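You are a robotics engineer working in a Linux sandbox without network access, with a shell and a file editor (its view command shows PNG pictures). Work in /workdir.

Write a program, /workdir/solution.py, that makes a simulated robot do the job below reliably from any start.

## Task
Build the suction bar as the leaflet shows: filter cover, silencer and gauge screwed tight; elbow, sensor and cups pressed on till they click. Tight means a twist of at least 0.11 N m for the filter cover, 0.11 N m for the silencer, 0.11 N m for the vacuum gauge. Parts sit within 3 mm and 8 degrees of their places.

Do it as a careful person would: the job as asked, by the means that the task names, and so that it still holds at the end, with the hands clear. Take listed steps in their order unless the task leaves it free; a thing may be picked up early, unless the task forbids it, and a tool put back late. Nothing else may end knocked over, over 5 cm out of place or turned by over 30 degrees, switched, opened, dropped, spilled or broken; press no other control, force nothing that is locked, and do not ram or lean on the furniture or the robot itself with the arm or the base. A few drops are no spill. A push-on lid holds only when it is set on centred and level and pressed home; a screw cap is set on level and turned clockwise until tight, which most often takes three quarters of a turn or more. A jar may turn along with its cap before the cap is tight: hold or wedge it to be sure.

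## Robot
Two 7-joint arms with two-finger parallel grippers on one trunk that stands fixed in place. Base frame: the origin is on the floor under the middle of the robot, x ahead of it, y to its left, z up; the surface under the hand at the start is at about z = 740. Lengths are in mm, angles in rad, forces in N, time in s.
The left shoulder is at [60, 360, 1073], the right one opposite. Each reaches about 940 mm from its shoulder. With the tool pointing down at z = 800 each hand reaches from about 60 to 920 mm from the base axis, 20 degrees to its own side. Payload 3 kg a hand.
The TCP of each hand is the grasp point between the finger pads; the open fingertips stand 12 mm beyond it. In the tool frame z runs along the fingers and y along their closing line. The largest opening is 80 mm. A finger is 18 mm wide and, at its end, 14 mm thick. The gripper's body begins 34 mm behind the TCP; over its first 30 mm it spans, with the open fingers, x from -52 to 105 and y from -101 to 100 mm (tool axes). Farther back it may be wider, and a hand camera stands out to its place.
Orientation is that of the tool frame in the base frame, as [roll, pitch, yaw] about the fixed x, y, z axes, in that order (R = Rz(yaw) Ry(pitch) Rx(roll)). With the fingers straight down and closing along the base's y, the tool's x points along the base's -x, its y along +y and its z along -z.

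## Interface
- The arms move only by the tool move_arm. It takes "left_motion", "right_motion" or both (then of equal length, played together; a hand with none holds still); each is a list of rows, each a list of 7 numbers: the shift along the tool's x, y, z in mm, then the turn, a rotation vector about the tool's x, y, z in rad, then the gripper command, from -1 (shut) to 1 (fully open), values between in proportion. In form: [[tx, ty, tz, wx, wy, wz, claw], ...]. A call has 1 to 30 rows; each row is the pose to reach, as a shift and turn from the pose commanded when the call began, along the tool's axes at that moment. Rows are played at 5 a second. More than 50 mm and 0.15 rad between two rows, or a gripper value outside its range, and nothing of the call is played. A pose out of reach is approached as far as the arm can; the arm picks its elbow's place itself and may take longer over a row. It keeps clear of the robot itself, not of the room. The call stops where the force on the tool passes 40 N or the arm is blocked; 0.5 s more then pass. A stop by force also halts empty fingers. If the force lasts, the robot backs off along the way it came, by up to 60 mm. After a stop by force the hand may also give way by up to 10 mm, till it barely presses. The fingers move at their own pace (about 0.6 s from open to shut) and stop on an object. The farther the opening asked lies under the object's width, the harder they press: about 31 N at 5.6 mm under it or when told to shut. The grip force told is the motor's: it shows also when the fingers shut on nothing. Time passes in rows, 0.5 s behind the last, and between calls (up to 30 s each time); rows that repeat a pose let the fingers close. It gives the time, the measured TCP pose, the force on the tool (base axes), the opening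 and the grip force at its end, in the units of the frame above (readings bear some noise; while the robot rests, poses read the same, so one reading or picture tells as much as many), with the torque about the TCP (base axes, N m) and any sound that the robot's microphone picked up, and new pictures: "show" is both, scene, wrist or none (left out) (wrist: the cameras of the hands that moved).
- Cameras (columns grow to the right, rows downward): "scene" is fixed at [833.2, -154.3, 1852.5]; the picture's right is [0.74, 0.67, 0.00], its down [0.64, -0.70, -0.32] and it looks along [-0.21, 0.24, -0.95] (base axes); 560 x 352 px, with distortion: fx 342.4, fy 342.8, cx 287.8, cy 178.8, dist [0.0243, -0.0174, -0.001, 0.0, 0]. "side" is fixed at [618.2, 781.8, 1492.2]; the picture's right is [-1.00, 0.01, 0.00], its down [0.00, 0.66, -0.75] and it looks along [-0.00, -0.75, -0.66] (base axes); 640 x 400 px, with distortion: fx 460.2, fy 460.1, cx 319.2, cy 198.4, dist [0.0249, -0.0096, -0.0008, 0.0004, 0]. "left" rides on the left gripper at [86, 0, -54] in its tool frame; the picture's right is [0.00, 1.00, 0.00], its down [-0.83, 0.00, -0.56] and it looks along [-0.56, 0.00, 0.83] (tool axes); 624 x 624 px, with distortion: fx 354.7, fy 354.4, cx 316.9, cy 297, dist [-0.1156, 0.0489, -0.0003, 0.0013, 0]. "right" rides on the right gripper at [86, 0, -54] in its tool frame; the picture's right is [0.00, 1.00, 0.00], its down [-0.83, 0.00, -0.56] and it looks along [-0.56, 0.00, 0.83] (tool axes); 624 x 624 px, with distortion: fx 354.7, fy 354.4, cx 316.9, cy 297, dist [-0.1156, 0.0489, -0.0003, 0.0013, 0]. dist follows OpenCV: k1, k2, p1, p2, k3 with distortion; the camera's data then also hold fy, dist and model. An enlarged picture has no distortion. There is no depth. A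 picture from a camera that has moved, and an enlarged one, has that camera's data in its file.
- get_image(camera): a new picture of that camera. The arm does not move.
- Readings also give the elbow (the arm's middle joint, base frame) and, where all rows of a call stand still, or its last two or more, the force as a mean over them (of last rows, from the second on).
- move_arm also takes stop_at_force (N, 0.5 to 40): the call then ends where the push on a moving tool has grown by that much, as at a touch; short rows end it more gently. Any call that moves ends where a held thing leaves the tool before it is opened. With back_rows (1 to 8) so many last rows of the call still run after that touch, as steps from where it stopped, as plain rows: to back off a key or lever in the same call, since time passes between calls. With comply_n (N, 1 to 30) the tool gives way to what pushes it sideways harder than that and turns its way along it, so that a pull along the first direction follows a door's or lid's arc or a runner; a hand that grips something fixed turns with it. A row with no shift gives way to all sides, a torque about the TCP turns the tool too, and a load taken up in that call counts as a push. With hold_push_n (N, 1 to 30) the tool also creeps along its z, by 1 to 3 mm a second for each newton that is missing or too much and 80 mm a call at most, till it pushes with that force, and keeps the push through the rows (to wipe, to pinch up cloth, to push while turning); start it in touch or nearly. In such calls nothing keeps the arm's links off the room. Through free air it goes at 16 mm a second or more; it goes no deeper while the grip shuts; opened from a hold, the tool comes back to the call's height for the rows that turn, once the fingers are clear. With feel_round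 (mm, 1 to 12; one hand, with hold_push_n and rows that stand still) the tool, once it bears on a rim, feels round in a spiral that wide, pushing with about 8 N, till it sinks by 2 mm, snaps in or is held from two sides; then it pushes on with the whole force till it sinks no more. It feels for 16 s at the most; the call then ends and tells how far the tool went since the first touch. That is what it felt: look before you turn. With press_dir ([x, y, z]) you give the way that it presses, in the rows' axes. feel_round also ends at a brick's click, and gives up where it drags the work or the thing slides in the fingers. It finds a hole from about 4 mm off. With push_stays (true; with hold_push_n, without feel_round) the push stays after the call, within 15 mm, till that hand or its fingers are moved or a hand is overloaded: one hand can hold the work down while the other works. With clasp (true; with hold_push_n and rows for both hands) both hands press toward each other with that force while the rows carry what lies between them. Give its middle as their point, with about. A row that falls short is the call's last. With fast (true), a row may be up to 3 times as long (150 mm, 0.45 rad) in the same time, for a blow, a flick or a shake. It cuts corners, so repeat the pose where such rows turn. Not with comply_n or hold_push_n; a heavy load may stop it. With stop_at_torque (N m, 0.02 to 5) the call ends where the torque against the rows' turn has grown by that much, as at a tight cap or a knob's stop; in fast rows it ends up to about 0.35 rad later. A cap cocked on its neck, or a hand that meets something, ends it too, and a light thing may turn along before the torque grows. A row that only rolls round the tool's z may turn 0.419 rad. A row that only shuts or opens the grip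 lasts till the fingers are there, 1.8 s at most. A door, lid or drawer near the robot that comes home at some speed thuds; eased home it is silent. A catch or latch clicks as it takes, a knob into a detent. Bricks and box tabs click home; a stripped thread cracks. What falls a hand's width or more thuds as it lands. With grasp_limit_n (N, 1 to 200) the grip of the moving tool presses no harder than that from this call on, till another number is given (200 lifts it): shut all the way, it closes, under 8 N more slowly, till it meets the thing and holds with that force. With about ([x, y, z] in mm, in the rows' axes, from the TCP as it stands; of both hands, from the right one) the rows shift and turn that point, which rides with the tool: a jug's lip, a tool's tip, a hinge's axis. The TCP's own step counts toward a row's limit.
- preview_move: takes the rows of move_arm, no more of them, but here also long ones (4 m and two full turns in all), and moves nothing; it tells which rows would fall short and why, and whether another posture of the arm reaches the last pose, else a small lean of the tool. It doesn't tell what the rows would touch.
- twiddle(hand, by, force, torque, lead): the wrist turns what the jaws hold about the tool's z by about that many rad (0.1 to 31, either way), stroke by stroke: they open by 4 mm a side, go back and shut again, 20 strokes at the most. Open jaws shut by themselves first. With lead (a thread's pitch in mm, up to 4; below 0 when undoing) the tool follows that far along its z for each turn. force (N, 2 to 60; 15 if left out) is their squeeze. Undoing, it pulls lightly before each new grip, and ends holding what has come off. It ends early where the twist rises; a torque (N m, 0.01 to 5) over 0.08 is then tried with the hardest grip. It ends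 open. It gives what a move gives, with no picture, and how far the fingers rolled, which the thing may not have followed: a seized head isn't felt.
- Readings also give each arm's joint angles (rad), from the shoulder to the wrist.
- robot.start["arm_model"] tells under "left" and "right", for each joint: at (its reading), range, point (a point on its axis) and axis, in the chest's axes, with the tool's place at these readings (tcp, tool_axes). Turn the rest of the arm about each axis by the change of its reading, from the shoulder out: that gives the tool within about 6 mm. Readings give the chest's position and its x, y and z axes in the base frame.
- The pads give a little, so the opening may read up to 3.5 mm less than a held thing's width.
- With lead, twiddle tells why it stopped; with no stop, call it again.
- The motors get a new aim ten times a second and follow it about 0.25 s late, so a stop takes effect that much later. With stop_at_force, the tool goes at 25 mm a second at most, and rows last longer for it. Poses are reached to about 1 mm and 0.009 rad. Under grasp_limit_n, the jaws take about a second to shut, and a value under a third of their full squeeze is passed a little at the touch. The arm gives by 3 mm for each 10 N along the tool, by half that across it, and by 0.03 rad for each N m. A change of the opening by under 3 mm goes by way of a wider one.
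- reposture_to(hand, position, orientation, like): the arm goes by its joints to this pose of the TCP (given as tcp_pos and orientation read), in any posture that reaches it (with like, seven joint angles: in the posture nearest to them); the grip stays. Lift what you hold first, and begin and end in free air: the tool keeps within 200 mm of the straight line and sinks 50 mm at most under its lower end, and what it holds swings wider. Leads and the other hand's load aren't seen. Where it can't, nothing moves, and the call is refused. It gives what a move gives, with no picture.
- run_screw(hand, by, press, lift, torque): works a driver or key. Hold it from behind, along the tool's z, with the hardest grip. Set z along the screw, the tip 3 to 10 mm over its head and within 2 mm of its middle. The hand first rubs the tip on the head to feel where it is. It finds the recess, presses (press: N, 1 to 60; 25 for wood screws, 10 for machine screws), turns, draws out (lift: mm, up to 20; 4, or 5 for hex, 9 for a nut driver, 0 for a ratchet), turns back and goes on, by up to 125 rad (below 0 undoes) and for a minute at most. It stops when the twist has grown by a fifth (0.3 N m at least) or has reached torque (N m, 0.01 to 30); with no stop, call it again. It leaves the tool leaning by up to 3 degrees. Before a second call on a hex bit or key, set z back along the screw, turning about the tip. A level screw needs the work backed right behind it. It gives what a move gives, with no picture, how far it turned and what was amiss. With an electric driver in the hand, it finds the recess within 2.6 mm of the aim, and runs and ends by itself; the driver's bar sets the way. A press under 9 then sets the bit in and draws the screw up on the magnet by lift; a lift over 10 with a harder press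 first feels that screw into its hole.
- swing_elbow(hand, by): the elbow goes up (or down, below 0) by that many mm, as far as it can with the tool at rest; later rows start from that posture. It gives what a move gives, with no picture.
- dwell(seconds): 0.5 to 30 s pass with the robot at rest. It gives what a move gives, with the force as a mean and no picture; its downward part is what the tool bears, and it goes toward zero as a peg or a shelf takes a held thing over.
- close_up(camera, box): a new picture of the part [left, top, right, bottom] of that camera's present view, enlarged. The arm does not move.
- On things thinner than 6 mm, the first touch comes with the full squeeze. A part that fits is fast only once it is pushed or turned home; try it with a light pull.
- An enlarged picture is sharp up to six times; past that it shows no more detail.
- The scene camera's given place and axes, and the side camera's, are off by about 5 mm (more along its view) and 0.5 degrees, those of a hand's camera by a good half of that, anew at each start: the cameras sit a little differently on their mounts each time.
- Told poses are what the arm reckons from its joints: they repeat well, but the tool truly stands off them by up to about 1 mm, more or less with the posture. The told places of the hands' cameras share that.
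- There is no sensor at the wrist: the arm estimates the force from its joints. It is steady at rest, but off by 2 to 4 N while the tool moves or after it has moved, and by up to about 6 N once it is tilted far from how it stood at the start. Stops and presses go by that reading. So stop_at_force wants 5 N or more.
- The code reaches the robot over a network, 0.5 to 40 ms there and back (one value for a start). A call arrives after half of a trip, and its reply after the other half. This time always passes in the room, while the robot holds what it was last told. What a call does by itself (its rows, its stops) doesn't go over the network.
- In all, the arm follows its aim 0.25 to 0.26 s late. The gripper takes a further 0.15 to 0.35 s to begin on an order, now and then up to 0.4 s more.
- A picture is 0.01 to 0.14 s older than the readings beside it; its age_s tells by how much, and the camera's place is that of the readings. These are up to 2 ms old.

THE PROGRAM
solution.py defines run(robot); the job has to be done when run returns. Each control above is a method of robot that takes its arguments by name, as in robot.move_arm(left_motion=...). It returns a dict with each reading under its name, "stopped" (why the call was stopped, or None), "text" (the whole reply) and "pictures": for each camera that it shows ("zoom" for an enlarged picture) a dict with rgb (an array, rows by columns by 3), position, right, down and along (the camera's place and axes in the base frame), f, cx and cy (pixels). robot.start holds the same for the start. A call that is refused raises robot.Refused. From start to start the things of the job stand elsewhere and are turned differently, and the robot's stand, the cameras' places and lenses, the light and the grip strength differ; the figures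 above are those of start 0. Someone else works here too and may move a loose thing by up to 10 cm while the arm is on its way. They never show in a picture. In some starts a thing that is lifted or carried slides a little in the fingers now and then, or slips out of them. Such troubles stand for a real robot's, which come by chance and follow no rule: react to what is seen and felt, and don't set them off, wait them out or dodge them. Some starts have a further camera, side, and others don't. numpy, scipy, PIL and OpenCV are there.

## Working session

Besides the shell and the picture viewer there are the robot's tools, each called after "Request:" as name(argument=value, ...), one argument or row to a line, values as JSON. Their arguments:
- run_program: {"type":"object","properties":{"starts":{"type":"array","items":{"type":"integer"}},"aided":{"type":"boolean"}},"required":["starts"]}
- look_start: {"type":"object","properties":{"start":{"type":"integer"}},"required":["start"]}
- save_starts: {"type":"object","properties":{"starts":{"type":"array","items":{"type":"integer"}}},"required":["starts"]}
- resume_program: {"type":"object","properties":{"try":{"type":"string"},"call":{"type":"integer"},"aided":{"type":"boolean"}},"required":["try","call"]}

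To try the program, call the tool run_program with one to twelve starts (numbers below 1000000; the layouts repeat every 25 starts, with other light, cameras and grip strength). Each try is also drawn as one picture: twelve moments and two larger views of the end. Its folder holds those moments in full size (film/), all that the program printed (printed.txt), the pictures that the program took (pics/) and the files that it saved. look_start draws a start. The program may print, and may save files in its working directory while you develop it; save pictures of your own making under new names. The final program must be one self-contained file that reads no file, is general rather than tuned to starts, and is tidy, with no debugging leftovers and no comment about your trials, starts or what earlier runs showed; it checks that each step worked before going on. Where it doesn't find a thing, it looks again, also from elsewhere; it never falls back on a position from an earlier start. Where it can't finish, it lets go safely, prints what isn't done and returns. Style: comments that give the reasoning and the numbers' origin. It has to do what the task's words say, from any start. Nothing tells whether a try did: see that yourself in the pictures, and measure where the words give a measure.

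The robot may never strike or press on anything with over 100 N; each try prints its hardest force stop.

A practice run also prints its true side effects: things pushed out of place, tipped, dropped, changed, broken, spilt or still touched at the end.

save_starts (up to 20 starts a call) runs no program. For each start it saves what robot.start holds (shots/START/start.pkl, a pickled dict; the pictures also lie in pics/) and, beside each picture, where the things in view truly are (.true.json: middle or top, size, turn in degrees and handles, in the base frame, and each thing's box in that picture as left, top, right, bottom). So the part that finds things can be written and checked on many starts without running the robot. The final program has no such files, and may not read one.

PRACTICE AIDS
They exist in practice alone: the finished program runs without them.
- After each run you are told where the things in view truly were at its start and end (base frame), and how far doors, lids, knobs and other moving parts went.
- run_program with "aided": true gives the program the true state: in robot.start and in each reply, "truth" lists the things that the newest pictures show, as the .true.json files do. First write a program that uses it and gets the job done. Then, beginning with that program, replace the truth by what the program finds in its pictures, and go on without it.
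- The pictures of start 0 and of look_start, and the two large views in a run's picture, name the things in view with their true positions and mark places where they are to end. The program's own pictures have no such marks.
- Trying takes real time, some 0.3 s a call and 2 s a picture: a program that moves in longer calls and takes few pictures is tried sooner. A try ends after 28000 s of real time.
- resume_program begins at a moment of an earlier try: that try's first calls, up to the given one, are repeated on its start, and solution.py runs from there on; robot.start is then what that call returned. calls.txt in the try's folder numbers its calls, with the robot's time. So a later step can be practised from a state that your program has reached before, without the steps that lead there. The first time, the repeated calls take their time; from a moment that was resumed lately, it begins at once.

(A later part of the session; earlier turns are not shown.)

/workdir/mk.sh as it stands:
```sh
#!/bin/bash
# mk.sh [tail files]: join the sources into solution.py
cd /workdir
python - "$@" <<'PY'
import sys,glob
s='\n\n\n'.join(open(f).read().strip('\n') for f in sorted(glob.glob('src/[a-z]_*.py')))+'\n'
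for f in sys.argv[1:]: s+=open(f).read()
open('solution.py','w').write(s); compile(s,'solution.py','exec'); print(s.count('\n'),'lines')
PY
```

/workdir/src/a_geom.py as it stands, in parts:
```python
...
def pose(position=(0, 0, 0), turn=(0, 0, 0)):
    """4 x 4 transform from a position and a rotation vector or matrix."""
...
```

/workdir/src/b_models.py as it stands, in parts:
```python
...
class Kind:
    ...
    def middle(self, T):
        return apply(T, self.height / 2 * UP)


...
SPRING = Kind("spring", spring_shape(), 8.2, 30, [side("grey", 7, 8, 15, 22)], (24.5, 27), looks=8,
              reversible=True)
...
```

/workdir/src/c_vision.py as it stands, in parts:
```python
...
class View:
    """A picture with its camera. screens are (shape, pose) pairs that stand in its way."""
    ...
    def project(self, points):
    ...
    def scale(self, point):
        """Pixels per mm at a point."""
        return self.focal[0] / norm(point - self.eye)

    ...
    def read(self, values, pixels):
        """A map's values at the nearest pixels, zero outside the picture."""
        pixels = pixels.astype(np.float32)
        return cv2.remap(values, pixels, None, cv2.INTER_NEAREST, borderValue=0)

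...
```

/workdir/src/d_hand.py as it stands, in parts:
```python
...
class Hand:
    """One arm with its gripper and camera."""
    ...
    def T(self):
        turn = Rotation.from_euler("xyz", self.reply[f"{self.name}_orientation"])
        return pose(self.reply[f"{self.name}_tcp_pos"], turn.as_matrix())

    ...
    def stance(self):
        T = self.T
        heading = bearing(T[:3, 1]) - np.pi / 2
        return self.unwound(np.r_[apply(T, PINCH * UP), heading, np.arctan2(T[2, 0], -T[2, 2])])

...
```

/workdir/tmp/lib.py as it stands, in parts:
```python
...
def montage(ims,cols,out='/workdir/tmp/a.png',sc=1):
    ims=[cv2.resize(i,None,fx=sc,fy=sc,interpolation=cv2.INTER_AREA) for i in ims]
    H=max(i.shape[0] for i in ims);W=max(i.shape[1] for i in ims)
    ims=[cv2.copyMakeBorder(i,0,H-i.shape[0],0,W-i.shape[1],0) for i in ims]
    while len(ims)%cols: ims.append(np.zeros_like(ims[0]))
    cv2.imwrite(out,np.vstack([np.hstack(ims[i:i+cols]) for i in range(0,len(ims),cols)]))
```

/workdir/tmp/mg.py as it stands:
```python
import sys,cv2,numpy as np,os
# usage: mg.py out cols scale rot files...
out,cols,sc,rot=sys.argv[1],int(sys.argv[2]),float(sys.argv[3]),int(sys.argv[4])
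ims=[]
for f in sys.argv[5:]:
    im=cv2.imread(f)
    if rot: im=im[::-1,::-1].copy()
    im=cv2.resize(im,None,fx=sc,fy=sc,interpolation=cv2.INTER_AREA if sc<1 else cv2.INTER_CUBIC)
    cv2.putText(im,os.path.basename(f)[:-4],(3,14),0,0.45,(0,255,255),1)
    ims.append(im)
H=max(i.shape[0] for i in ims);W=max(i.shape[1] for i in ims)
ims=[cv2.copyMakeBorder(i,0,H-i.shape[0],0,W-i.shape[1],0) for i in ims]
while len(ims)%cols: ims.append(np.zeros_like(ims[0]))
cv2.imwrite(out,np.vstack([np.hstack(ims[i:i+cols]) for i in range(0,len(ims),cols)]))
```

```bash
cd /workdir; grep -v "     mv" runs/011_start22/log.txt | cut -c1-190 | head -120
```

```text
[ 18   25.4]    spot bush 0.1s
[ 18   25.4]    spot filter 1.7s 0.73 [692.4 161.9 746.8] s0 0.25 [976.5  43.7 746.8] s0 0.20 [676.9 -11.7 746.8] s0
[ 18   25.4]    spot ejector cartridge 0.1s 0.68 [675.7  43.2 746.8] s0
[ 18   25.4]    spot filter cover 0.9s 0.78 [683.8 102.1 746.8] s0
[ 18   25.4]    spot silencer 0.9s 0.86 [666.7 -16.8 746.8] s0
[ 18   25.4]    spot gauge 2.3s 0.58 [658.3 -76.2 746.8] s0 0.24 [710.3  46.2 746.8] s0
[ 18   25.4]    spot sensor 0.7s 0.84 [ 649.6 -135.7  746.8] s0
[ 18   25.4]    spot elbow 0.4s
[ 18   25.4]    spot cup 1.1s 0.76 [ 709.2 -283.2  746.8] s0 0.75 [ 780.9 -229.3  746.8] s0 0.72 [ 755.8 -344.9  746.8] s0 0.66 [ 827.7 -291.1  746.8] s0
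[ 18   25.4]    spot bush 0.6s 0.80 [825.1 342.9 746.8] s0 0.79 [780.2 334.4 746.8] s0 0.78 [735.1 325.9 746.8] s0 0.64 [869.9 351.1 746.8] s0 0.22 [ 654.5 -121.3  746.8] s0
[ 18   25.4]    spot elbow 1.7s 0.58 [701.7 222.4 746.8] s0
[ 18   25.4] BAR [811.   49.3 738.8] -0.0032 scenery 1333 filter[692.4 161.9 746.8] cartridge[675.7  43.2 746.8] cover[683.8 102.1 746.8] silencer[666.7 -16.8 746.8] gauge[658.3 -76.2 746.8]
[ 18   25.4] == SEAT 0 spring
[ 20   55.1]    spot spring 5.6s 0.55 [859.5 404.8 746.8] s0 0.44 [769.7 387.7 746.8] s0 0.43 [819.  398.4 738.8] s0 0.23 [877.6 413.3 738.8] s0 0.20 [795.2 253.1 738.8] s0
[ 21   55.1]    spot spring 5.9s 0.52 [858.2 403.9 746.8] s0 0.49 [814.9 396.1 746.8] s0 0.43 [769.9 387.6 746.8] s0 0.26 [877.8 413.  738.8] s0
[ 22   55.1]    spot spring 4.6s 0.20 [796.7 254.8 746.8] s0
[ 23   55.1]    spot spring 6.7s 0.52 [859.8 404.6 746.8] s0 0.26 [877.1 412.9 738.8] s0
[ 24   55.1]    spot spring 5.5s
[ 25   55.1]    spot spring 5.4s 0.48 [862.4 405.6 738.8] s0
[ 27   93.5]    spot spring 3.5s 0.47 [861.1 404.1 746.8] s0 0.45 [724.7 379.1 746.8] s0 0.39 [817.1 400.  738.8] s0 0.24 [732.4 248.7 746.8] s0 0.22 [802.2 252.1 738.8] s0
[ 27   93.5]   PLAN left cost 1.5 [724.7 379.1 771.3] [-150.    6.] w 16.4
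[ 29   99.5]    spot spring 0.4s 0.46 [725.5 377.9 746.8] s0
[ 29   99.5]   RELOC spring True 0.46 [725.5 377.9 746.8] [  0.8  -1.2  -0.   -0.   -0.  -84.7]
[ 35  108.6]   LBAR q 0.83 [ 0.2  0.7  0.2 -0.   0.  -0. ]
[ 36  108.6]   HELD spring tool d [-0.2  0.3  0.1 -0.  -0.5 -0. ] q 0.73 0.61 0.61 0.57 free [ 0.9  0.1  2.3  0.1  6.3 -0. ]
[ 38  112.6]   SET short [ 0.2  0.2 11.2] [-160.     6.3]
[ 41  115.0]   SEATED spring q 0.73 [ -0.8   0.6  -0.4  -0.1  -0.1 -89.3]
[ 41  115.0] == SEAT 1 spring
[ 41  115.0]   PLAN left cost 1.9 [769.7 387.7 771.3] [-180.   12.] w 16.4
[ 43  117.8]    spot spring 0.4s 0.44 [770.1 385.8 746.8] s0
[ 43  117.8]   RELOC spring True 0.44 [770.1 385.8 746.8] [ 0.3 -1.9  0.   0.   0.   5.1]
[ 49  126.2]   LBAR q 0.83 [ 0.8  0.2  1.1 -0.1  0.1  0. ]
[ 50  126.2]   HELD spring tool d [-0.7 -0.3  0.1 -0.1 -0.8 -0.1] q 0.73 0.64 0.61 0.73 free [-0.6 -0.2 -0.2 -0.2 -1.6 -1.5]
[ 52  130.3]   SET short [ 0.1  0.  11.4] [-200.    12.7]
[ 55  132.7]   SEATED spring q 0.71 [ -0.7   0.1   0.    0.1  -0.3 -47.1]
[ 55  132.7] == SEAT 2 spring
[ 55  132.7]   PLAN left cost 3.2 [819.  398.4 763.3] [-180.   24.] w 16.4
[ 57  136.6]    spot spring 0.3s 0.50 [814.8 395.3 746.8] s0
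[ 57  136.6]   RELOC spring True 0.50 [814.8 395.3 746.8] [-4.2 -3.1  8.   0.   0.  48.8]
[ 63  145.3]   LBAR q 0.88 [ 1.   0.4  0.6 -0.  -0.   0. ]
[ 64  145.3]   HELD spring tool d [-0.3 -0.5 -0.2 -0.1 -0.1 -0.2] q 0.67 0.71 0.64 0.54 free [ -6.8  -0.8   4.4   0.4 -22.9   1.8]
[ 66  149.2]   SET short [-0.7 -0.2 11.4] [-210.    23.8]
[ 69  151.5]   SEATED spring q 0.69 [ 0.2  0.6 -0.9 -0.7  0.6 -1.6]
[ 69  151.5] == SEAT 3 spring
[ 69  151.5]   PLAN left cost 8.5 [859.5 404.8 771.3] [-190.   42.] w 16.4
[ 71  155.2]    spot spring 0.0s
[ 71  155.2]   RELOC spring False 0.00 [859.5 404.8 746.8] [ 0.  0.  0.  0. -0.  0.]
[ 71  155.2] TROUBLE the spring is no longer where it was
[ 73  157.0] == SEAT 3 spring
[ 75  163.1]    spot spring 5.2s 0.44 [862.7 405.7 738.8] s0 0.26 [815.1 396.8 738.8] s0
[ 75  163.1]   PLAN left cost 9.1 [862.7 405.7 763.3] [-190.   42.] w 16.4
[ 77  174.7]    spot spring 0.0s
[ 77  174.7]   RELOC spring False 0.00 [862.7 405.7 738.8] [ 0.  0.  0. -0.  0.  0.]
[ 77  174.7] TROUBLE the spring is no longer where it was
[ 79  176.2] == SEAT 3 spring
[ 81  182.3]    spot spring 5.2s 0.45 [864.2 405.3 738.8] s0 0.22 [818.1 396.6 738.8] s0 0.21 [787.2 348.7 738.8] s0
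[ 81  182.3]   PLAN left cost 9.1 [864.2 405.3 763.3] [-190.   42.] w 16.4
[ 83  193.8]    spot spring 0.0s
[ 83  193.8]   RELOC spring False 0.00 [864.2 405.3 738.8] [ 0.  0.  0. -0.  0. -0.]
[ 83  193.8] TROUBLE the spring is no longer where it was
[ 85  195.3] == SEAT 4 bush
[ 85  195.3]   PLAN left cost 0.8 [735.1 325.9 759.8] [-150.    6.] w 20
[ 87  198.5]    spot bush 0.3s 0.61 [734.5 326.1 746.8] s0
[ 87  198.5]   RELOC bush True 0.61 [734.5 326.1 746.8] [-0.6  0.2  0.   0.  -0.   0.4]
[ 93  206.2]   LBAR q 0.80 [-0.4  0.4 -0.2 -0.  -0.  -0. ]
[ 94  206.2]   HELD bush tool d [ 0.5  0.4 -1.   0.1 -0.1  0. ] q 0.96 0.98 0.77 0.79 free [ 0.8  0.4 -1.2  0.  -0.1  0.5]
[ 96  209.2]   SET short [0.8 0.3 2.2] [-160.     6.1]
[ 99  211.4]   SEATED bush q 0.96 [ 0.3  1.3  0.3 -0.   0.1 -1.6]
[ 99  211.4] == SEAT 5 bush
[ 99  211.4]   PLAN left cost 1.7 [780.2 334.4 759.8] [-180.   12.] w 20
[101  213.8]    spot bush 0.3s 0.66 [779.9 335.6 746.8] s0
[101  213.8]   RELOC bush True 0.66 [779.9 335.6 746.8] [-0.3  1.2  0.   0.   0.  -0.8]
[107  222.2]   LBAR q 0.85 [ 0.3  0.3  0.8 -0.   0.1 -0. ]
[108  222.2]   HELD bush tool d [ 0.2 -0.3 -0.3  0.   0.1 -0. ] q 0.99 0.99 0.64 0.60 free [ 0.3 -0.3 -0.3  0.   0.1  0.1]
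[110  225.3]   SET short [-0.8 -0.3  1.1] [-210.   12.]
[113  227.5]   SEATED bush q 0.98 [ 0.2  0.5  0.6  0.1 -0.   0.1]
[113  227.5] == SEAT 6 bush
[113  227.5]   PLAN left cost 2.7 [825.1 342.9 759.8] [-190.   24.] w 20
[115  230.0]    spot bush 0.2s 0.66 [825.2 344.1 746.8] s0
[115  230.0]   RELOC bush True 0.66 [825.2 344.1 746.8] [ 0.1  1.2  0.  -0.  -0.  -1.7]
[121  239.0]   LBAR q 0.85 [ 0.7  0.6  0.6 -0.   0.  -0. ]
[122  239.0]   HELD bush tool d [ 0.2 -0.3 -0.5 -0.   0.1 -0.1] q 0.99 0.99 0.59 0.99 free [ 0.3 -0.2 -0.6  0.   0.1 -0.4]
[124  242.0]   SET short [-0.1  0.2  0.3] [-190.    23.7]
[127  244.2]   SEATED bush q 0.97 [ 0.9  1.  -0.1  0.   0.1 -0.3]
[127  244.2] == SEAT 7 bush
[127  244.2]   PLAN left cost 6.8 [869.9 351.1 759.8] [-190.   42.] w 20
[129  247.1]    spot bush 0.2s 0.80 [871.3 352.9 746.8] s0
[129  247.1]   RELOC bush True 0.80 [871.3 352.9 746.8] [ 1.3  1.9  0.   0.  -0.  -0.6]
[135  255.8]   LBAR q 0.78 [ 0.8  0.2  0.1  0.  -0.   0.1]
[136  255.8]   HELD bush tool d [ 0.1 -0.7 -1.2  0.   0.2  0.1] q 0.98 0.90 0.88 0.93 free [-3.6 -0.4 -2.1 -0.1 -9.3 -1.2]
[138  258.8]   SET short [0.2 0.1 0.9] [-220.    41.9]
[141  261.4]   SEATED bush q 0.22 [ 0.4 -0.  -0.3 -0.3  0.2 -0.9]
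[141  261.4] == SEAT 8 filter
[141  261.4]   PLAN left cost 0.3 [692.4 161.9 765.8] [-140.    0.] w 20
[143  265.0]    spot filter 0.2s 0.65 [693.4 163.1 746.8] s0
[143  265.0]   RELOC filter True 0.65 [693.4 163.1 746.8] [ 1.1  1.2  0.  -0.   0.  -0.5]
[149  272.6]   LBAR q 0.82 [-0.1  0.7 -0.9 -0.1 -0.  -0. ]
[150  272.6]   HELD filter tool d [ 0.   0.2 -0.6 -0.1  0.   0. ] q 0.76 0.76 0.70 0.62 free [ 0.   0.2 -0.6 -0.1 -0.   0.1]
[152  275.3]   SET short [ 0.  -0.1  1.5] [-170.     0.1]
[155  277.5]   SEATED filter q 0.83 [-0.   0.8 -0.5 -0.1  0.5 -0.1]
[155  277.5] == SEAT 9 ejector cartridge
[155  277.5]   PLAN left cost 3.9 [675.7  43.2 777.8] [-150.    6.] w 12
[157  280.7]    spot ejector cartridge 0.2s 0.26 [677.1  44.6 746.8] s0
[157  280.7]   RELOC cartridge False 0.26 [675.7  43.2 746.8] [ 0.  0.  0.  0. -0. -0.]
[157  280.7] TROUBLE the ejector cartridge is no longer where it was
[159  283.2] == SEAT 9 ejector cartridge
[161  286.9]    spot ejector cartridge 0.1s 0.71 [676.7  43.9 746.8] s0
[161  286.9]   PLAN left cost 4.1 [676.7  43.9 777.8] [-50.   0.] w 12
[163  288.7]    spot ejector cartridge 0.2s 0.82 [677.7  43.1 746.8] s0
[163  288.7]   RELOC cartridge True 0.82 [677.7  43.1 746.8] [ 1.1 -0.8  0.   0.   0.   0.4]
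[169  298.4]   LBAR q 0.59 [-0.2  0.3  0.1 -0.1  0.  -0. ]
[170  298.4]   HELD cartridge tool d [ 2.3  0.3  0.2  0.4 -0.5  1.3] q 0.28 0.96 0.96 0.96 free [ 2.3  0.3  0.2  0.4 -0.5  1.3]
[172  301.0]   SET short [-0.4 -0.   1.1] [-150.     0.7]
[175  303.3]   SEATED cartridge q 0.90 [ 0.3  0.6 -0.6 -0.2  0.3  0.3]
[175  303.3] == SEAT 10 filter cover
[175  303.3]   PLAN left cost 0.1 [683.8 102.1 779.8] [-180.    0.] w 35.0
[177  305.7]    spot filter cover 0.3s 0.66 [685.6 104.  746.7] s0
[177  305.7]   RELOC cover True 0.66 [685.6 104.  746.7] [ 1.7  1.9 -0.1  0.  -0.   0.7]
[183  317.9]   LBAR q 0.89 [ 0.1  0.3  3.1 -0.2 -0.2 -0. ]
[184  317.9]   HELD cover tool d [-1.5  0.9  0.5  0.  -0.3  0.1] q 0.75 0.76 0.76 0.60 free [-3.4  0.8  4.3  0.   2.7 -1.8]
```

```bash
cd /workdir && python tmp/mg.py tmp/a.png 6 0.48 0 $(ls runs/011_start22/o*spring*.jpg | head -12) $(ls runs/011_start13/o*reloc_spring*.jpg | head -6)
```

```text
(no output)
```

View /workdir/tmp/a.png

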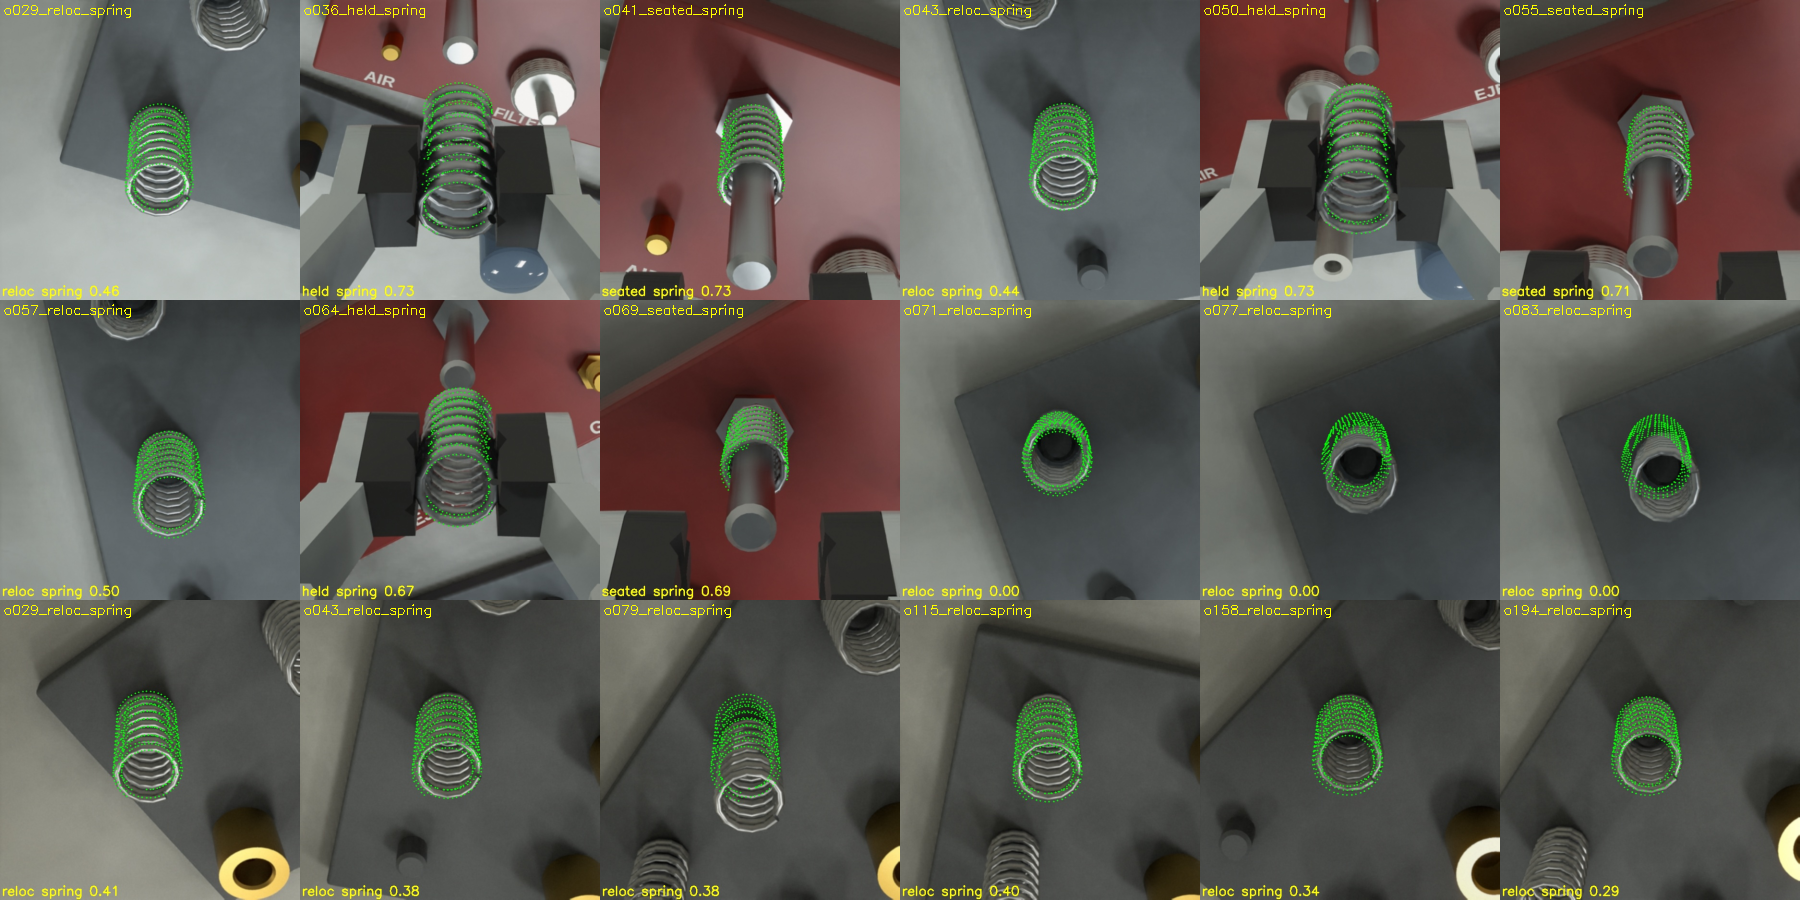

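```bash
cd /workdir && cat > tmp/t8.py <<'EOF'
exec(open('/workdir/tmp/lib.py').read())
ims=[]
for s,tags in ((22,('reloc','held')),(13,('held',)),(1,('held',))):
    R=pickle.load(open(f'runs/011_start{s}/rec.pkl','rb'))
    for tag in tags:
        e=[e for e in R if e['tag']==tag and e['kind']=='spring'][0]
        v=View(e['pic'],e['mount']);c=v.project(SPRING.middle(e['T']));k=v.scale(SPRING.middle(e['T']))
        im=cv2.getRectSubPix(e['pic']['rgb'][...,::-1].copy(),(int(22*k),int(40*k)),tuple(map(float,c)))
        ims.append(cv2.resize(im,(440,800),interpolation=cv2.INTER_CUBIC)[::-1,::-1])
print(e['truth'] if not isinstance(e['truth'],dict) else {k:str(v)[:600] for k,v in e['truth'].items()})
montage(ims,4)
EOF
python tmp/t8.py | cut -c1-900
```

```text
[{'name': 'coil spring', 'centre': [834.0, 186.0, 871.0], 'size': [17.0, 16.0, 30.0], 'yaw': -76.0, 'tilt': 0, 'foot_top_z': [856.0, 886.0]}, {'name': 'brass bush', 'centre': [761.0, 289.0, 757.0], 'size': [20.0, 19.0, 18.0], 'yaw': -76.0, 'tilt': 0, 'foot_top_z': [748.0, 766.0]}, {'name': 'coil spring', 'centre': [793.0, 350.0, 763.0], 'size': [17.0, 16.0, 30.0], 'yaw': -76.0, 'tilt': 0, 'foot_top_z': [748.0, 778.0]}, {'name': 'brass bush', 'centre': [806.0, 300.0, 757.0], 'size': [20.0, 19.0, 18.0], 'yaw': -76.0, 'tilt': 0, 'foot_top_z': [748.0, 766.0]}, {'name': 'coil spring', 'centre': [837.0, 362.0, 763.0], 'size': [17.0, 16.0, 30.0], 'yaw': -76.0, 'tilt': 0, 'foot_top_z': [748.0, 778.0]}, {'name': 'brass bush', 'centre': [850.0, 311.0, 757.0], 'size': [20.0, 19.0, 18.0], 'yaw': -76.0, 'tilt': 0, 'foot_top_z': [748.0, 766.0]}, {'name': 'coil spring', 'centre': [882.0, 373.0, 763.0],
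```

View /workdir/tmp/a.png

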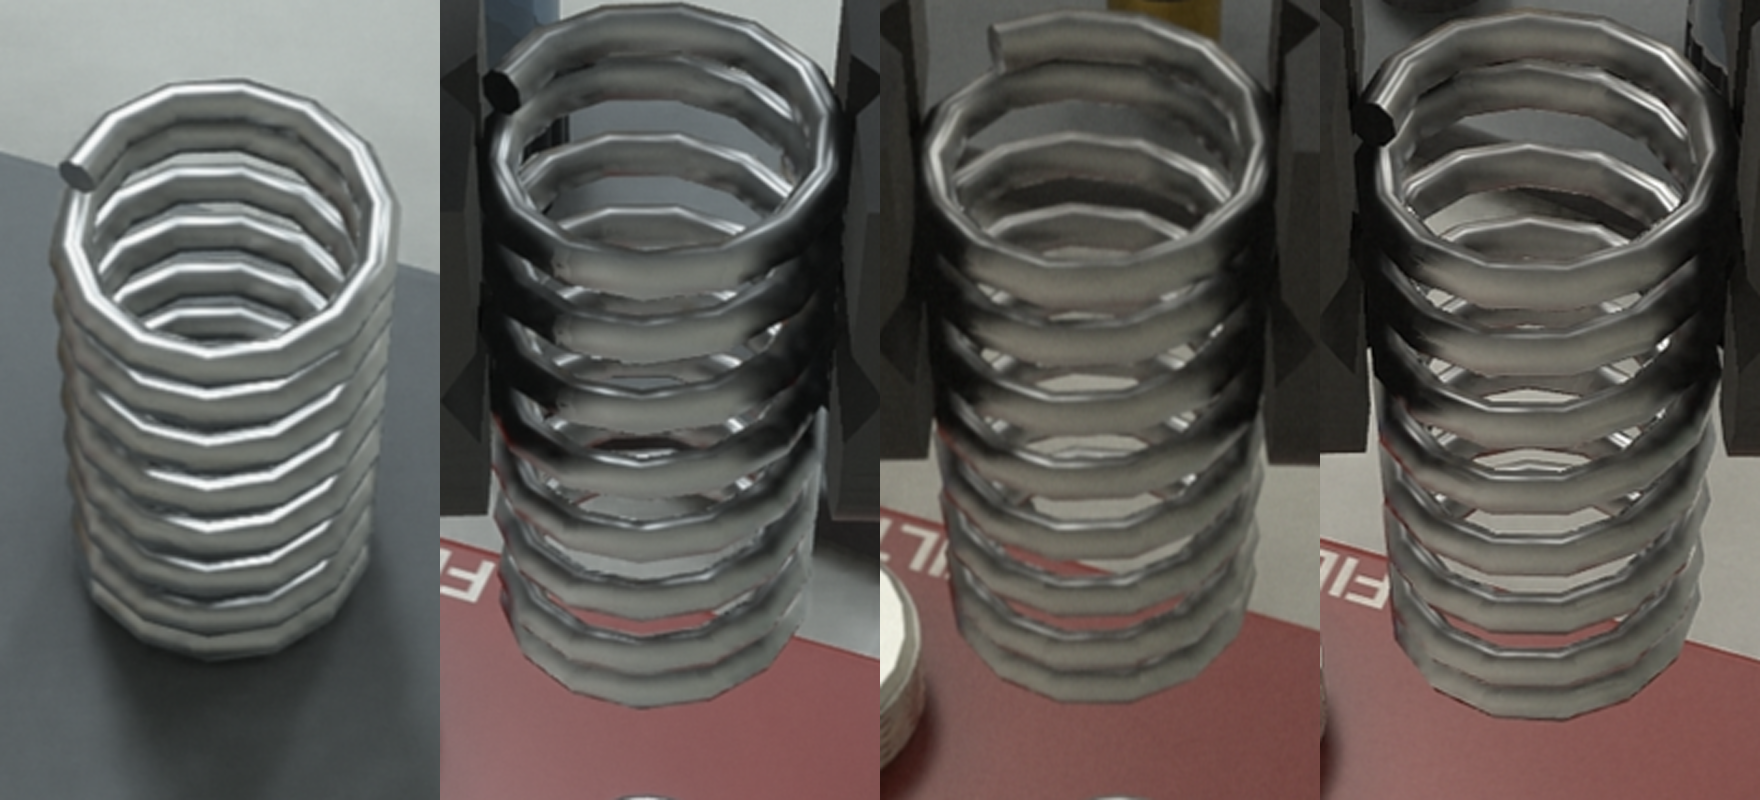

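```bash
cd /workdir && sed -n '/SEAT 10/,/TROUBLE/p' runs/011_start22/log.txt | cut -c1-170 | sed -n '8,24p;52,80p' | sed 's/      mv//' ; echo; grep -B8 -A3 "held thing left" runs/011_start1/log.txt | cut -c1-200 | head -14; echo; grep -B7 "touched something" runs/011_start16/log.txt | cut -c1-240
```

```text
[180  310.4] l 1 [685.5 104.2 783.8] yaw 0.18 F [0.5 0.7 0.2] Mz -0.07 w 34.3 25.7   
[181  311.3] l 2 [685.8 104.  808.6] yaw 0.18 F [ 1.4  0.2 -0.5] Mz -0.08 w 34.3 25.6   
[182  317.9] l 30 [789.3 131.8 853.7] yaw -2.74 F [ 0.2 -0.7 -1.6] Mz -0.28 w 34.3 26.0   
[183  317.9]   LBAR q 0.89 [ 0.1  0.3  3.1 -0.2 -0.2 -0. ]
[184  317.9]   HELD cover tool d [-1.5  0.9  0.5  0.  -0.3  0.1] q 0.75 0.76 0.76 0.60 free [-3.4  0.8  4.3  0.   2.7 -1.8]
[185  319.3] l 1 [788.3 129.4 848.7] yaw -2.73 F [-1.   0.3 -1.1] Mz -0.06 w 34.3 26.0   
[186  321.2] l 1 [789.3 131.5 814.6] yaw -2.73 F [-2.3  1.   3.7] Mz 0.18 w 34.3 26.3 {'stop_at_force': 14.0}  
[186  321.2]   SET short [0.7 1.2 4.9] [23.3  0.5]
[187  322.5] l 1 [789.3 131.6 814.4] yaw -2.73 F [-2.3  0.5  3.4] Mz 0.19 w 34.6 16.3 {'grasp_limit_n': 15}  
[188  324.2] l 6 [788.3 132.1 810.7] yaw 1.41 F [-2.2  0.9  0. ] Mz 0.05 w 34.6 15.8 {'stop_at_torque': 0.25}  
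[189  325.3] l 1 [789.4 131.5 811.5] yaw 1.40 F [ 0.4 -1.8  1.3] Mz 0.06 w 40.5 0.1   
[190  327.0] l 6 [789.3 131.4 813.7] yaw -2.68 F [-0.1 -0.5 -1.4] Mz -0.06 w 40.5 0.2   
[191  328.4] l 1 [789.1 131.8 813.8] yaw -2.68 F [ 1.4  1.2 -1. ] Mz 0.0 w 34.3 14.9   
[192  330.1] l 6 [788.1 130.5 813.3] yaw 1.38 F [-6.1 -0.1  3.6] Mz 0.11 w 34.0 15.3 {'stop_at_torque': 0.25}  
[193  331.9] l 1 [788.  130.5 813.3] yaw 1.38 F [-0.8  0.2  0.2] Mz 0.09 w 41.0 0.1   
[194  333.6] l 6 [790.6 132.8 812.3] yaw -2.67 F [0.8 0.9 0.9] Mz -0.14 w 41.0 0.0   
[195  335.1] l 1 [790.4 132.8 812.6] yaw -2.67 F [-0.2  1.3  2.2] Mz -0.12 w 34.0 16.1   
[223  384.5] l 1 [789.9 132.5 809.4] yaw -2.69 F [ 6.4 -9.3  0.8] Mz 0.05 w 34.0 14.8   
[224  389.4] l 22 [788.  130.1 809. ] yaw 1.40 F [  3.2 -12.3  -1. ] Mz -0.08 w 34.0 15.7 {'stop_at_torque': 0.25}  
[225  391.7] l 1 [788.  130.1 809. ] yaw 1.40 F [ 0.6 -0.3  0. ] Mz -0.05 w 41.0 0.0   
[226  393.4] l 6 [790.9 136.8 809.5] yaw -2.68 F [ 0.2 -2.2 -2.3] Mz -0.06 w 41.6 0.8   
[227  395.1] l 1 [791.  133.2 809.5] yaw -2.68 F [ 4.5 -9.5 -0.7] Mz -0.08 w 34.6 15.1   
[228  400.2] l 23 [788.3 131.9 809.2] yaw 1.39 F [ 1.1 -9.  -0.6] Mz -0.09 w 34.3 14.7 {'stop_at_torque': 0.25}  
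[229  402.2] l 1 [788.3 131.9 809.2] yaw 1.40 F [ 0.6 -0.4  0.4] Mz -0.08 w 41.3 0.0   
[230  404.0] l 6 [790.3 136.1 809.7] yaw -2.69 F [ 0.8 -1.9 -0.8] Mz -0.01 w 41.3 0.1   
[231  405.3] l 1 [790.4 132.8 808.9] yaw -2.69 F [ 3.6 -5.  -0.4] Mz -0.02 w 34.3 14.7   
[232  410.2] l 22 [787.9 129.6 808.5] yaw 1.39 F [ 1.3 -8.7 -1.6] Mz -0.06 w 34.3 15.0 {'stop_at_torque': 0.25}  
[233  411.8] l 1 [788.  129.7 808.5] yaw 1.39 F [ 0.3  0.1 -1.2] Mz -0.06 w 41.3 0.0   
[234  413.6] l 6 [790.  136.3 810.8] yaw -2.68 F [ 0.7 -0.8 -1.4] Mz 0.01 w 41.3 0.3   
[235  414.9] l 1 [790.9 133.1 810.8] yaw -2.69 F [ 5.5 -6.6  0.5] Mz 0.0 w 34.0 15.3   
[236  420.2] l 22 [787.7 129.2 810.5] yaw 1.40 F [  1.  -10.6   0.9] Mz 0.03 w 34.0 14.9 {'stop_at_torque': 0.25}  
[236  420.2] TROUBLE the filter cover does not get tight
[238  422.4] == SEAT 10 filter cover
[239  425.4] l 12 [681.1 102.3 940.2] yaw 2.75 F [-0.8  0.8  0.6] Mz -0.09 w 79.9 0.0   
[240  425.4]    spot filter cover 0.3s
[241  425.4]    spot filter cover 0.1s
[242  425.4]    spot filter cover 0.1s
[243  425.4]    spot filter cover 0.1s
[244  425.4]    spot filter cover 0.2s
[245  425.4]    spot filter cover 0.1s
[246  425.4]    spot filter cover 0.0s
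[247  425.4]    spot filter cover 0.2s
[248  431.3] l 20 [616.1  92.2 926.8] yaw 0.15 F [ 1.2 -1.5 -0.1] Mz 0.1 w 79.9 0.1   
[249  431.3]    spot filter cover 0.3s
[250  431.3]    spot filter cover 0.3s
[251  431.3]    spot filter cover 0.5s

[134  269.6]   PLAN left cost 6.5 [894.1 323.7 761.8] [-170.   42.] w 20
[135  272.6]      mv l 11 [890.9 323.4 815.2] yaw 0.18 F [ 3.  -0.5 -0.2] Mz 0.07 w 80.0 0.1   
[136  272.6]    spot bush 0.2s 0.81 [893.4 322.9 748.9] s0
[136  272.6]   RELOC bush True 0.81 [893.4 322.9 748.9] [-0.7 -0.8  0.  -0.   0.  -1.8]
[137  274.6]      mv l 3 [890.6 323.  785.6] yaw 0.17 F [ 0.5 -1.5  2.1] Mz 0.09 w 33.8 0.0   
[138  276.0]      mv l 1 [890.5 322.3 764.7] yaw 0.18 F [ 0.5 -2.1 -0.5] Mz 0.27 w 33.8 0.0 {'stop_at_force': 10.0}  
[139  277.2]      mv l 1 [890.4 322.3 764.7] yaw 0.18 F [ 0.6 -2.3 -0.8] Mz 0.29 w 19.2 25.1   
[140  278.3]      mv l 2 [890.2 322.  789.7] yaw 0.17 F [ 1.5 -2.6 -3. ] Mz 0.14 w 19.2 25.1   
[141  281.4]      mv l 15 [838.7 -37.8 860.8] yaw -0.60 F [ 1.1 -4.8 -1.2] Mz 0.14 w 0.0 19.7  STOP stopped in row 14 (left hand): the held thing left the tool; the commanded pose is now the measured 
[141  281.4] TROUBLE the left hand did not get to its place (stopped in row 14 (left hand): the held thing left the tool; the commanded pose is now the measured one)
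[142  282.6]      mv l 1 [841.6 -33.8 862.5] yaw -0.59 F [ 0.2 -4.1 -1.1] Mz 0.08 w 6.1 0.1 {'grasp_limit_n': 200}  
[143  283.5]      mv l 1 [840.7 -33.5 892.3] yaw -0.58 F [ 1.4 -3.6  0.5] Mz -0.01 w 6.1 0.1   
[143  283.5] == SEAT 7 bush

[175  452.7] == SEAT 7 bush
[175  452.7]   PLAN left cost 6.7 [754.9 327.2 759.7] [-190.   42.] w 20
[176  455.6]      mv l 11 [751.4 327.3 814.8] yaw -0.18 F [-0.1  1.5  1.2] Mz 0.01 w 79.7 0.0   
[177  455.6]    spot bush 0.2s 0.80 [754.3 327.1 746.7] s0
[177  455.6]   RELOC bush True 0.80 [754.3 327.1 746.7] [-0.7 -0.1  0.   0.   0.  -0.7]
[178  457.7]      mv l 4 [752.2 328.4 783.8] yaw -0.17 F [ 0.7 -0.5  1.1] Mz 0.04 w 33.8 0.0   
[179  459.4]      mv l 1 [751.5 327.3 763.7] yaw -0.18 F [-0.1 -0.1  2.1] Mz 0.18 w 33.8 0.2 {'stop_at_force': 10.0} STOP stopped in row 1 (left hand): the force on the tool changed by as much as was asked; the commanded pose now li 
[179  459.4] TROUBLE the hand touched something on its way down to the bush
```

```bash
cd /workdir && grep -h HEARD runs/011_*/log.txt | cut -c1-200; sed -n '/SEAT 10/,/TROUBLE/p' runs/011_start22/log.txt | grep torque | cut -c1-130 | sed 's/      mv//'
cat > tmp/exp2.py <<'EOF'

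def run(robot):
    np.set_printoptions(precision=2, suppress=True, linewidth=200)
    h=Hand(robot,'left'); L=open('log.txt','w',buffering=1)
    def mv(rows,**k):
        h.reply=robot.move_arm(left_motion=[[float(x) for x in r] for r in rows],**k); return h.reply
    def cover():
        r=robot.get_image(camera='left'); return [(t['yaw'],t['foot_top_z'][0]) for t in r['truth'] if 'cover' in t['name']]
    op=2*42/80-1
    print(cover(),file=L)
    for F,tq,pace,n in ((15,.1,.1,8),(15,.15,.1,8),(200,.15,.05,12),(200,.2,.1,8),(200,.3,.1,8),(200,.45,.1,8),(200,.2,.4,3),(200,1,.2,5)):
        mv([[0]*6+[-1]],grasp_limit_n=F); a=h.stance[3]; m0=h.reply['left_moment'][2]
        r=mv([[0,0,0,0,0,pace*(i+1),-1] for i in range(n)],stop_at_torque=tq); d=a-h.stance[3]
        print(F,tq,pace,'rolled %.2f of %.2f'%(d,pace*n),'M',m0,r['left_moment'][2],'grip',r['left_gripper_force'],r.get('heard'),cover(),r['stopped'],file=L)
        mv([[0]*6+[op]]); mv([[0,0,0,0,0,-d*(i+1)/4,op] for i in range(4)])
    # free-air torque noise
    mv([[0,0,-45,0,0,0,op]])
    for tq,pace,n in ((.05,.1,8),(.08,.1,8),(.12,.1,8),(.08,.4,4),(.12,.4,4),(.2,.4,4)):
        a=h.stance[3]; r=mv([[0,0,0,0,0,pace*(i+1),op] for i in range(n)],stop_at_torque=tq); d=a-h.stance[3]
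        print('air',tq,pace,'rolled %.2f of %.2f'%(d,pace*n),bool(r['stopped']),file=L); mv([[0,0,0,0,0,-d*(i+1)/5,op] for i in range(5)])
    # repeatability: dead-reckoned command against reading
    A=h.T; rng=np.random.default_rng(0)
    for k in range(7):
        for d,o in (([*rng.uniform(-30,30,2)*[0,1],-20],{}),([*rng.uniform(-1,1,2),5],{}),([0,0,5],dict(stop_at_force=14)),([0,0,10],dict(stop_at_force=14))):
            mv([[*d,0,0,0,op]],**o); A=A@pose(d); print(h.T[:3,3]-A[:3,3],end=' ',file=L)
        print(file=L)
EOF
./mk.sh tmp/exp2.py
```

```text
[188  324.2] l 6 [788.3 132.1 810.7] yaw 1.41 F [-2.2  0.9  0. ] Mz 0.05 w 34.6 15.8 {'stop_at_torque': 0.25}  
[192  330.1] l 6 [788.1 130.5 813.3] yaw 1.38 F [-6.1 -0.1  3.6] Mz 0.11 w 34.0 15.3 {'stop_at_torque': 0.25}  
[196  336.9] l 6 [787.9 129.2 812.1] yaw 1.38 F [-7.3  0.   3.6] Mz -0.01 w 34.0 15.3 {'stop_at_torque': 0.25}  
[200  343.8] l 6 [787.8 128.3 811.4] yaw 1.39 F [-3.9 -4.4  0.6] Mz -0.04 w 34.0 15.6 {'stop_at_torque': 0.25}  
[204  350.3] l 6 [787.9 130.3 811.5] yaw 1.39 F [-1.5 -5.1  0.7] Mz -0.07 w 34.0 14.4 {'stop_at_torque': 0.25}  
[208  356.8] l 6 [787.9 129.2 810.7] yaw 1.39 F [-1.4 -8.3 -0.1] Mz -0.07 w 34.0 15.5 {'stop_at_torque': 0.25}  
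[212  363.4] l 6 [787.8 129.6 810.3] yaw 1.40 F [  5.3 -10.7  -0.9] Mz -0.08 w 34.0 14.7 {'stop_at_torque': 0.25}  
[216  369.6] l 5 [788.3 130.  810. ] yaw 1.67 F [  5.5 -11.1   0.3] Mz -0.05 w 34.0 14.1 {'stop_at_torque': 0.25}  
[220  379.5] l 23 [788.2 130.6 809. ] yaw 1.39 F [  1.8 -11.4  -0.6] Mz -0.02 w 34.0 14.5 {'stop_at_torque': 0.25}  
[224  389.4] l 22 [788.  130.1 809. ] yaw 1.40 F [  3.2 -12.3  -1. ] Mz -0.08 w 34.0 15.7 {'stop_at_torque': 0.25}  
[228  400.2] l 23 [788.3 131.9 809.2] yaw 1.39 F [ 1.1 -9.  -0.6] Mz -0.09 w 34.3 14.7 {'stop_at_torque': 0.25}  
[232  410.2] l 22 [787.9 129.6 808.5] yaw 1.39 F [ 1.3 -8.7 -1.6] Mz -0.06 w 34.3 15.0 {'stop_at_torque': 0.25}  
[236  420.2] l 22 [787.7 129.2 810.5] yaw 1.40 F [  1.  -10.6   0.9] Mz 0.03 w 34.0 14.9 {'stop_at_torque': 0.25}  
1290 lines
```

Request:
resume_program(
  try="011_start22",
  call=222,
  aided=true,
)

```text
start 22: the program crashed; ended at 383 s after 0 calls; force stops 0; side effects: bar cover is still touched; picture: runs/012_start22/film.png
truly, at the start (base frame, mm): coil spring middle [723.0, 378.0, 763.0], turned -79.0 degrees; brass bush middle [733.0, 327.0, 757.0], turned -79.0 degrees; coil spring middle [768.0, 387.0, 763.0], turned -79.0 degrees; brass bush middle [778.0, 336.0, 757.0], turned -79.0 degrees; coil spring middle [813.0, 395.0, 763.0], turned -79.0 degrees; brass bush middle [823.0, 344.0, 757.0], turned -79.0 degrees; coil spring middle [859.0, 404.0, 763.0], turned -79.0 degrees; brass bush middle [869.0, 353.0, 757.0], turned -79.0 degrees; white filter middle [692.0, 163.0, 761.0], turned -98.0 degrees; ejector cartridge middle [675.0, 44.0, 766.0], turned -98.0 degrees; suction cup middle [710.0, -282.0, 765.0], turned -53.0 degrees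; suction cup middle [782.0, -228.0, 765.0], turned -53.0 degrees; suction cup middle [757.0, -344.0, 765.0], turned -53.0 degrees; suction cup middle [829.0, -290.0, 765.0], turned -53.0 degrees; air elbow middle [701.0, 228.0, 763.0], turned -98.0 degrees; filter cover middle [683.0, 103.0, 769.0], turned -98.0 degrees
truly, at the end (base frame, mm): coil spring middle [834.0, 186.0, 789.0], turned -89.0 degrees; brass bush middle [834.0, 186.0, 813.0], turned -89.0 degrees; coil spring middle [834.0, 95.0, 789.0], turned -99.0 degrees; brass bush middle [834.0, 95.0, 813.0], turned -109.0 degrees; coil spring middle [834.0, 4.0, 789.0], turned -108.0 degrees; brass bush middle [834.0, 5.0, 813.0], turned -79.0 degrees; coil spring middle [859.0, 404.0, 763.0], turned -79.0 degrees; brass bush middle [834.0, -86.0, 783.0], turned -102.0 degrees; white filter middle [788.0, 132.0, 793.0], turned -118.0 degrees; ejector cartridge middle [788.0, 50.0, 788.0], turned 163.0 degrees; suction cup middle [710.0, -282.0, 765.0], turned -53.0 degrees; suction cup middle [782.0, -228.0, 765.0], turned -53.0 degrees; suction cup middle [757.0, -344.0, 765.0], turned -53.0 degrees; suction cup middle [829.0, -290.0, 765.0], turned -53.0 degrees; air elbow middle [702.0, 229.0, 763.0], turned -98.0 degrees; filter cover middle [788.0, 132.0, 793.0], turned 56.0 degrees
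Traceback (most recent call last):
  File "solution.py", line 1268, in run
    h=Hand(robot,'left'); L=open('log.txt','w',buffering=1)
  File "solution.py", line 698, in __init__
    self.wide = View(robot.start["pictures"][name])
                     ~~~~~~~~~~~~~~~~~~~~~~~^^^^^^
KeyError: 'left'
```

```bash
cd /workdir; cat runs/012*/log.txt | cut -c1-330
```

```text
cat: 'runs/012*/log.txt': No such file or directory
```

```bash
cd /workdir && sed -i 's/self.wide = View(robot.start\["pictures"\]\[name\])/self.wide = View(robot.get_image(camera=name)["pictures"][name])/' src/d_hand.py && ./mk.sh tmp/exp2.py
```

```text
1290 lines
```

Request:
resume_program(
  try="011_start22",
  call=222,
  aided=true,
)

```text
start 22: the program ran to its end; ended at 481 s after 83 calls; force stops 0; side effects: none; picture: runs/013_start22/film.png
truly, at the start (base frame, mm): coil spring middle [723.0, 378.0, 763.0], turned -79.0 degrees; brass bush middle [733.0, 327.0, 757.0], turned -79.0 degrees; coil spring middle [768.0, 387.0, 763.0], turned -79.0 degrees; brass bush middle [778.0, 336.0, 757.0], turned -79.0 degrees; coil spring middle [813.0, 395.0, 763.0], turned -79.0 degrees; brass bush middle [823.0, 344.0, 757.0], turned -79.0 degrees; coil spring middle [859.0, 404.0, 763.0], turned -79.0 degrees; brass bush middle [869.0, 353.0, 757.0], turned -79.0 degrees; white filter middle [692.0, 163.0, 761.0], turned -98.0 degrees; ejector cartridge middle [675.0, 44.0, 766.0], turned -98.0 degrees; suction cup middle [710.0, -282.0, 765.0], turned -53.0 degrees; suction cup middle [782.0, -228.0, 765.0], turned -53.0 degrees; suction cup middle [757.0, -344.0, 765.0], turned -53.0 degrees; suction cup middle [829.0, -290.0, 765.0], turned -53.0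 degrees; air elbow middle [701.0, 228.0, 763.0], turned -98.0 degrees; filter cover middle [683.0, 103.0, 769.0], turned -98.0 degrees
truly, at the end (base frame, mm): coil spring middle [834.0, 186.0, 789.0], turned -89.0 degrees; brass bush middle [834.0, 186.0, 813.0], turned -89.0 degrees; coil spring middle [834.0, 95.0, 789.0], turned -99.0 degrees; brass bush middle [834.0, 95.0, 813.0], turned -109.0 degrees; coil spring middle [859.0, 404.0, 763.0], turned -79.0 degrees; brass bush middle [834.0, -86.0, 783.0], turned -102.0 degrees; ejector cartridge middle [788.0, 50.0, 788.0], turned 163.0 degrees; suction cup middle [710.0, -282.0, 765.0], turned -53.0 degrees; suction cup middle [782.0, -228.0, 765.0], turned -53.0 degrees; suction cup middle [757.0, -344.0, 765.0], turned -53.0 degrees; suction cup middle [829.0, -290.0, 765.0], turned -53.0 degrees; air elbow middle [702.0, 229.0, 763.0], turned -98.0 degrees; filter cover middle [788.0, 132.0, 793.0], turned -73.0 degrees; silencer middle [667.0, -15.0, 767.0], turned -98.0 degrees; vacuum gauge middle [659.0, -74.0, 764.0], turned -98.0 degrees; vacuum sensor middle [651.0, -134.0, 764.0], turned -98.0 degrees
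```

```bash
cd /workdir; cat runs/013*/log.txt | cut -c1-330
```

```text
[(56.0, 772.0)]
15 0.1 0.1 rolled 0.80 of 0.80 M 0.04 0.05 grip 15.2 None [(5.0, 772.0)] None
15 0.15 0.1 rolled 0.80 of 0.80 M 0.02 -0.12 grip 15.2 None [(-14.0, 772.0)] None
200 0.15 0.05 rolled 0.60 of 0.60 M -0.04 0.0 grip 25.8 None [(-22.0, 772.0)] None
200 0.2 0.1 rolled 0.80 of 0.80 M 0.01 -0.04 grip 26.1 None [(-49.0, 771.0)] None
200 0.3 0.1 rolled 0.80 of 0.80 M 0.07 -0.07 grip 25.9 None [(-62.0, 771.0)] None
200 0.45 0.1 rolled 0.81 of 0.80 M -0.05 0.02 grip 25.8 None [(-71.0, 771.0)] None
200 0.2 0.4 rolled 1.20 of 1.20 M -0.12 -0.05 grip 26.5 None [(-106.0, 771.0)] None
200 1 0.2 rolled 1.01 of 1.00 M 0.07 -0.01 grip 26.6 None [(-114.0, 771.0)] None
air 0.05 0.1 rolled 0.80 of 0.80 False
air 0.08 0.1 rolled 0.81 of 0.80 False
air 0.12 0.1 rolled 0.81 of 0.80 False
air 0.08 0.4 rolled 1.62 of 1.60 False
air 0.12 0.4 rolled 1.61 of 1.60 False
air 0.2 0.4 rolled 1.61 of 1.60 False
[-0.15  0.35 -0.18] [-0.01  0.07  0.23] [0.22 0.11 0.53] [0.17 0.51 0.23] 
[0.14 0.42 0.17] [0.28 0.68 0.57] [0.4  0.53 0.67] [0.15 0.82 0.26] 
[-0.41 -0.12 -0.49] [0.16 0.2  0.7 ] [0.09 0.55 0.8 ] [0.14 0.64 0.2 ] 
[ 0.75  1.54 -0.06] [-0.56  0.07  0.44] [-0.13  0.22  0.84] [-0.28  0.31  0.64] 
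[-0.43  1.08  0.25] [0.17 0.86 0.45] [ 0.1   0.8  -0.05] [0.05 0.8  0.75] 
[-0.1   0.99  0.13] [0.17 0.65 0.33] [0.19 0.6  0.22] [0.44 0.89 0.42] 
[-0.07  0.33  0.09] [-0.11  1.05 -0.02] [-0.08  0.7   0.38] [-0.33  1.09 -0.22] 
```

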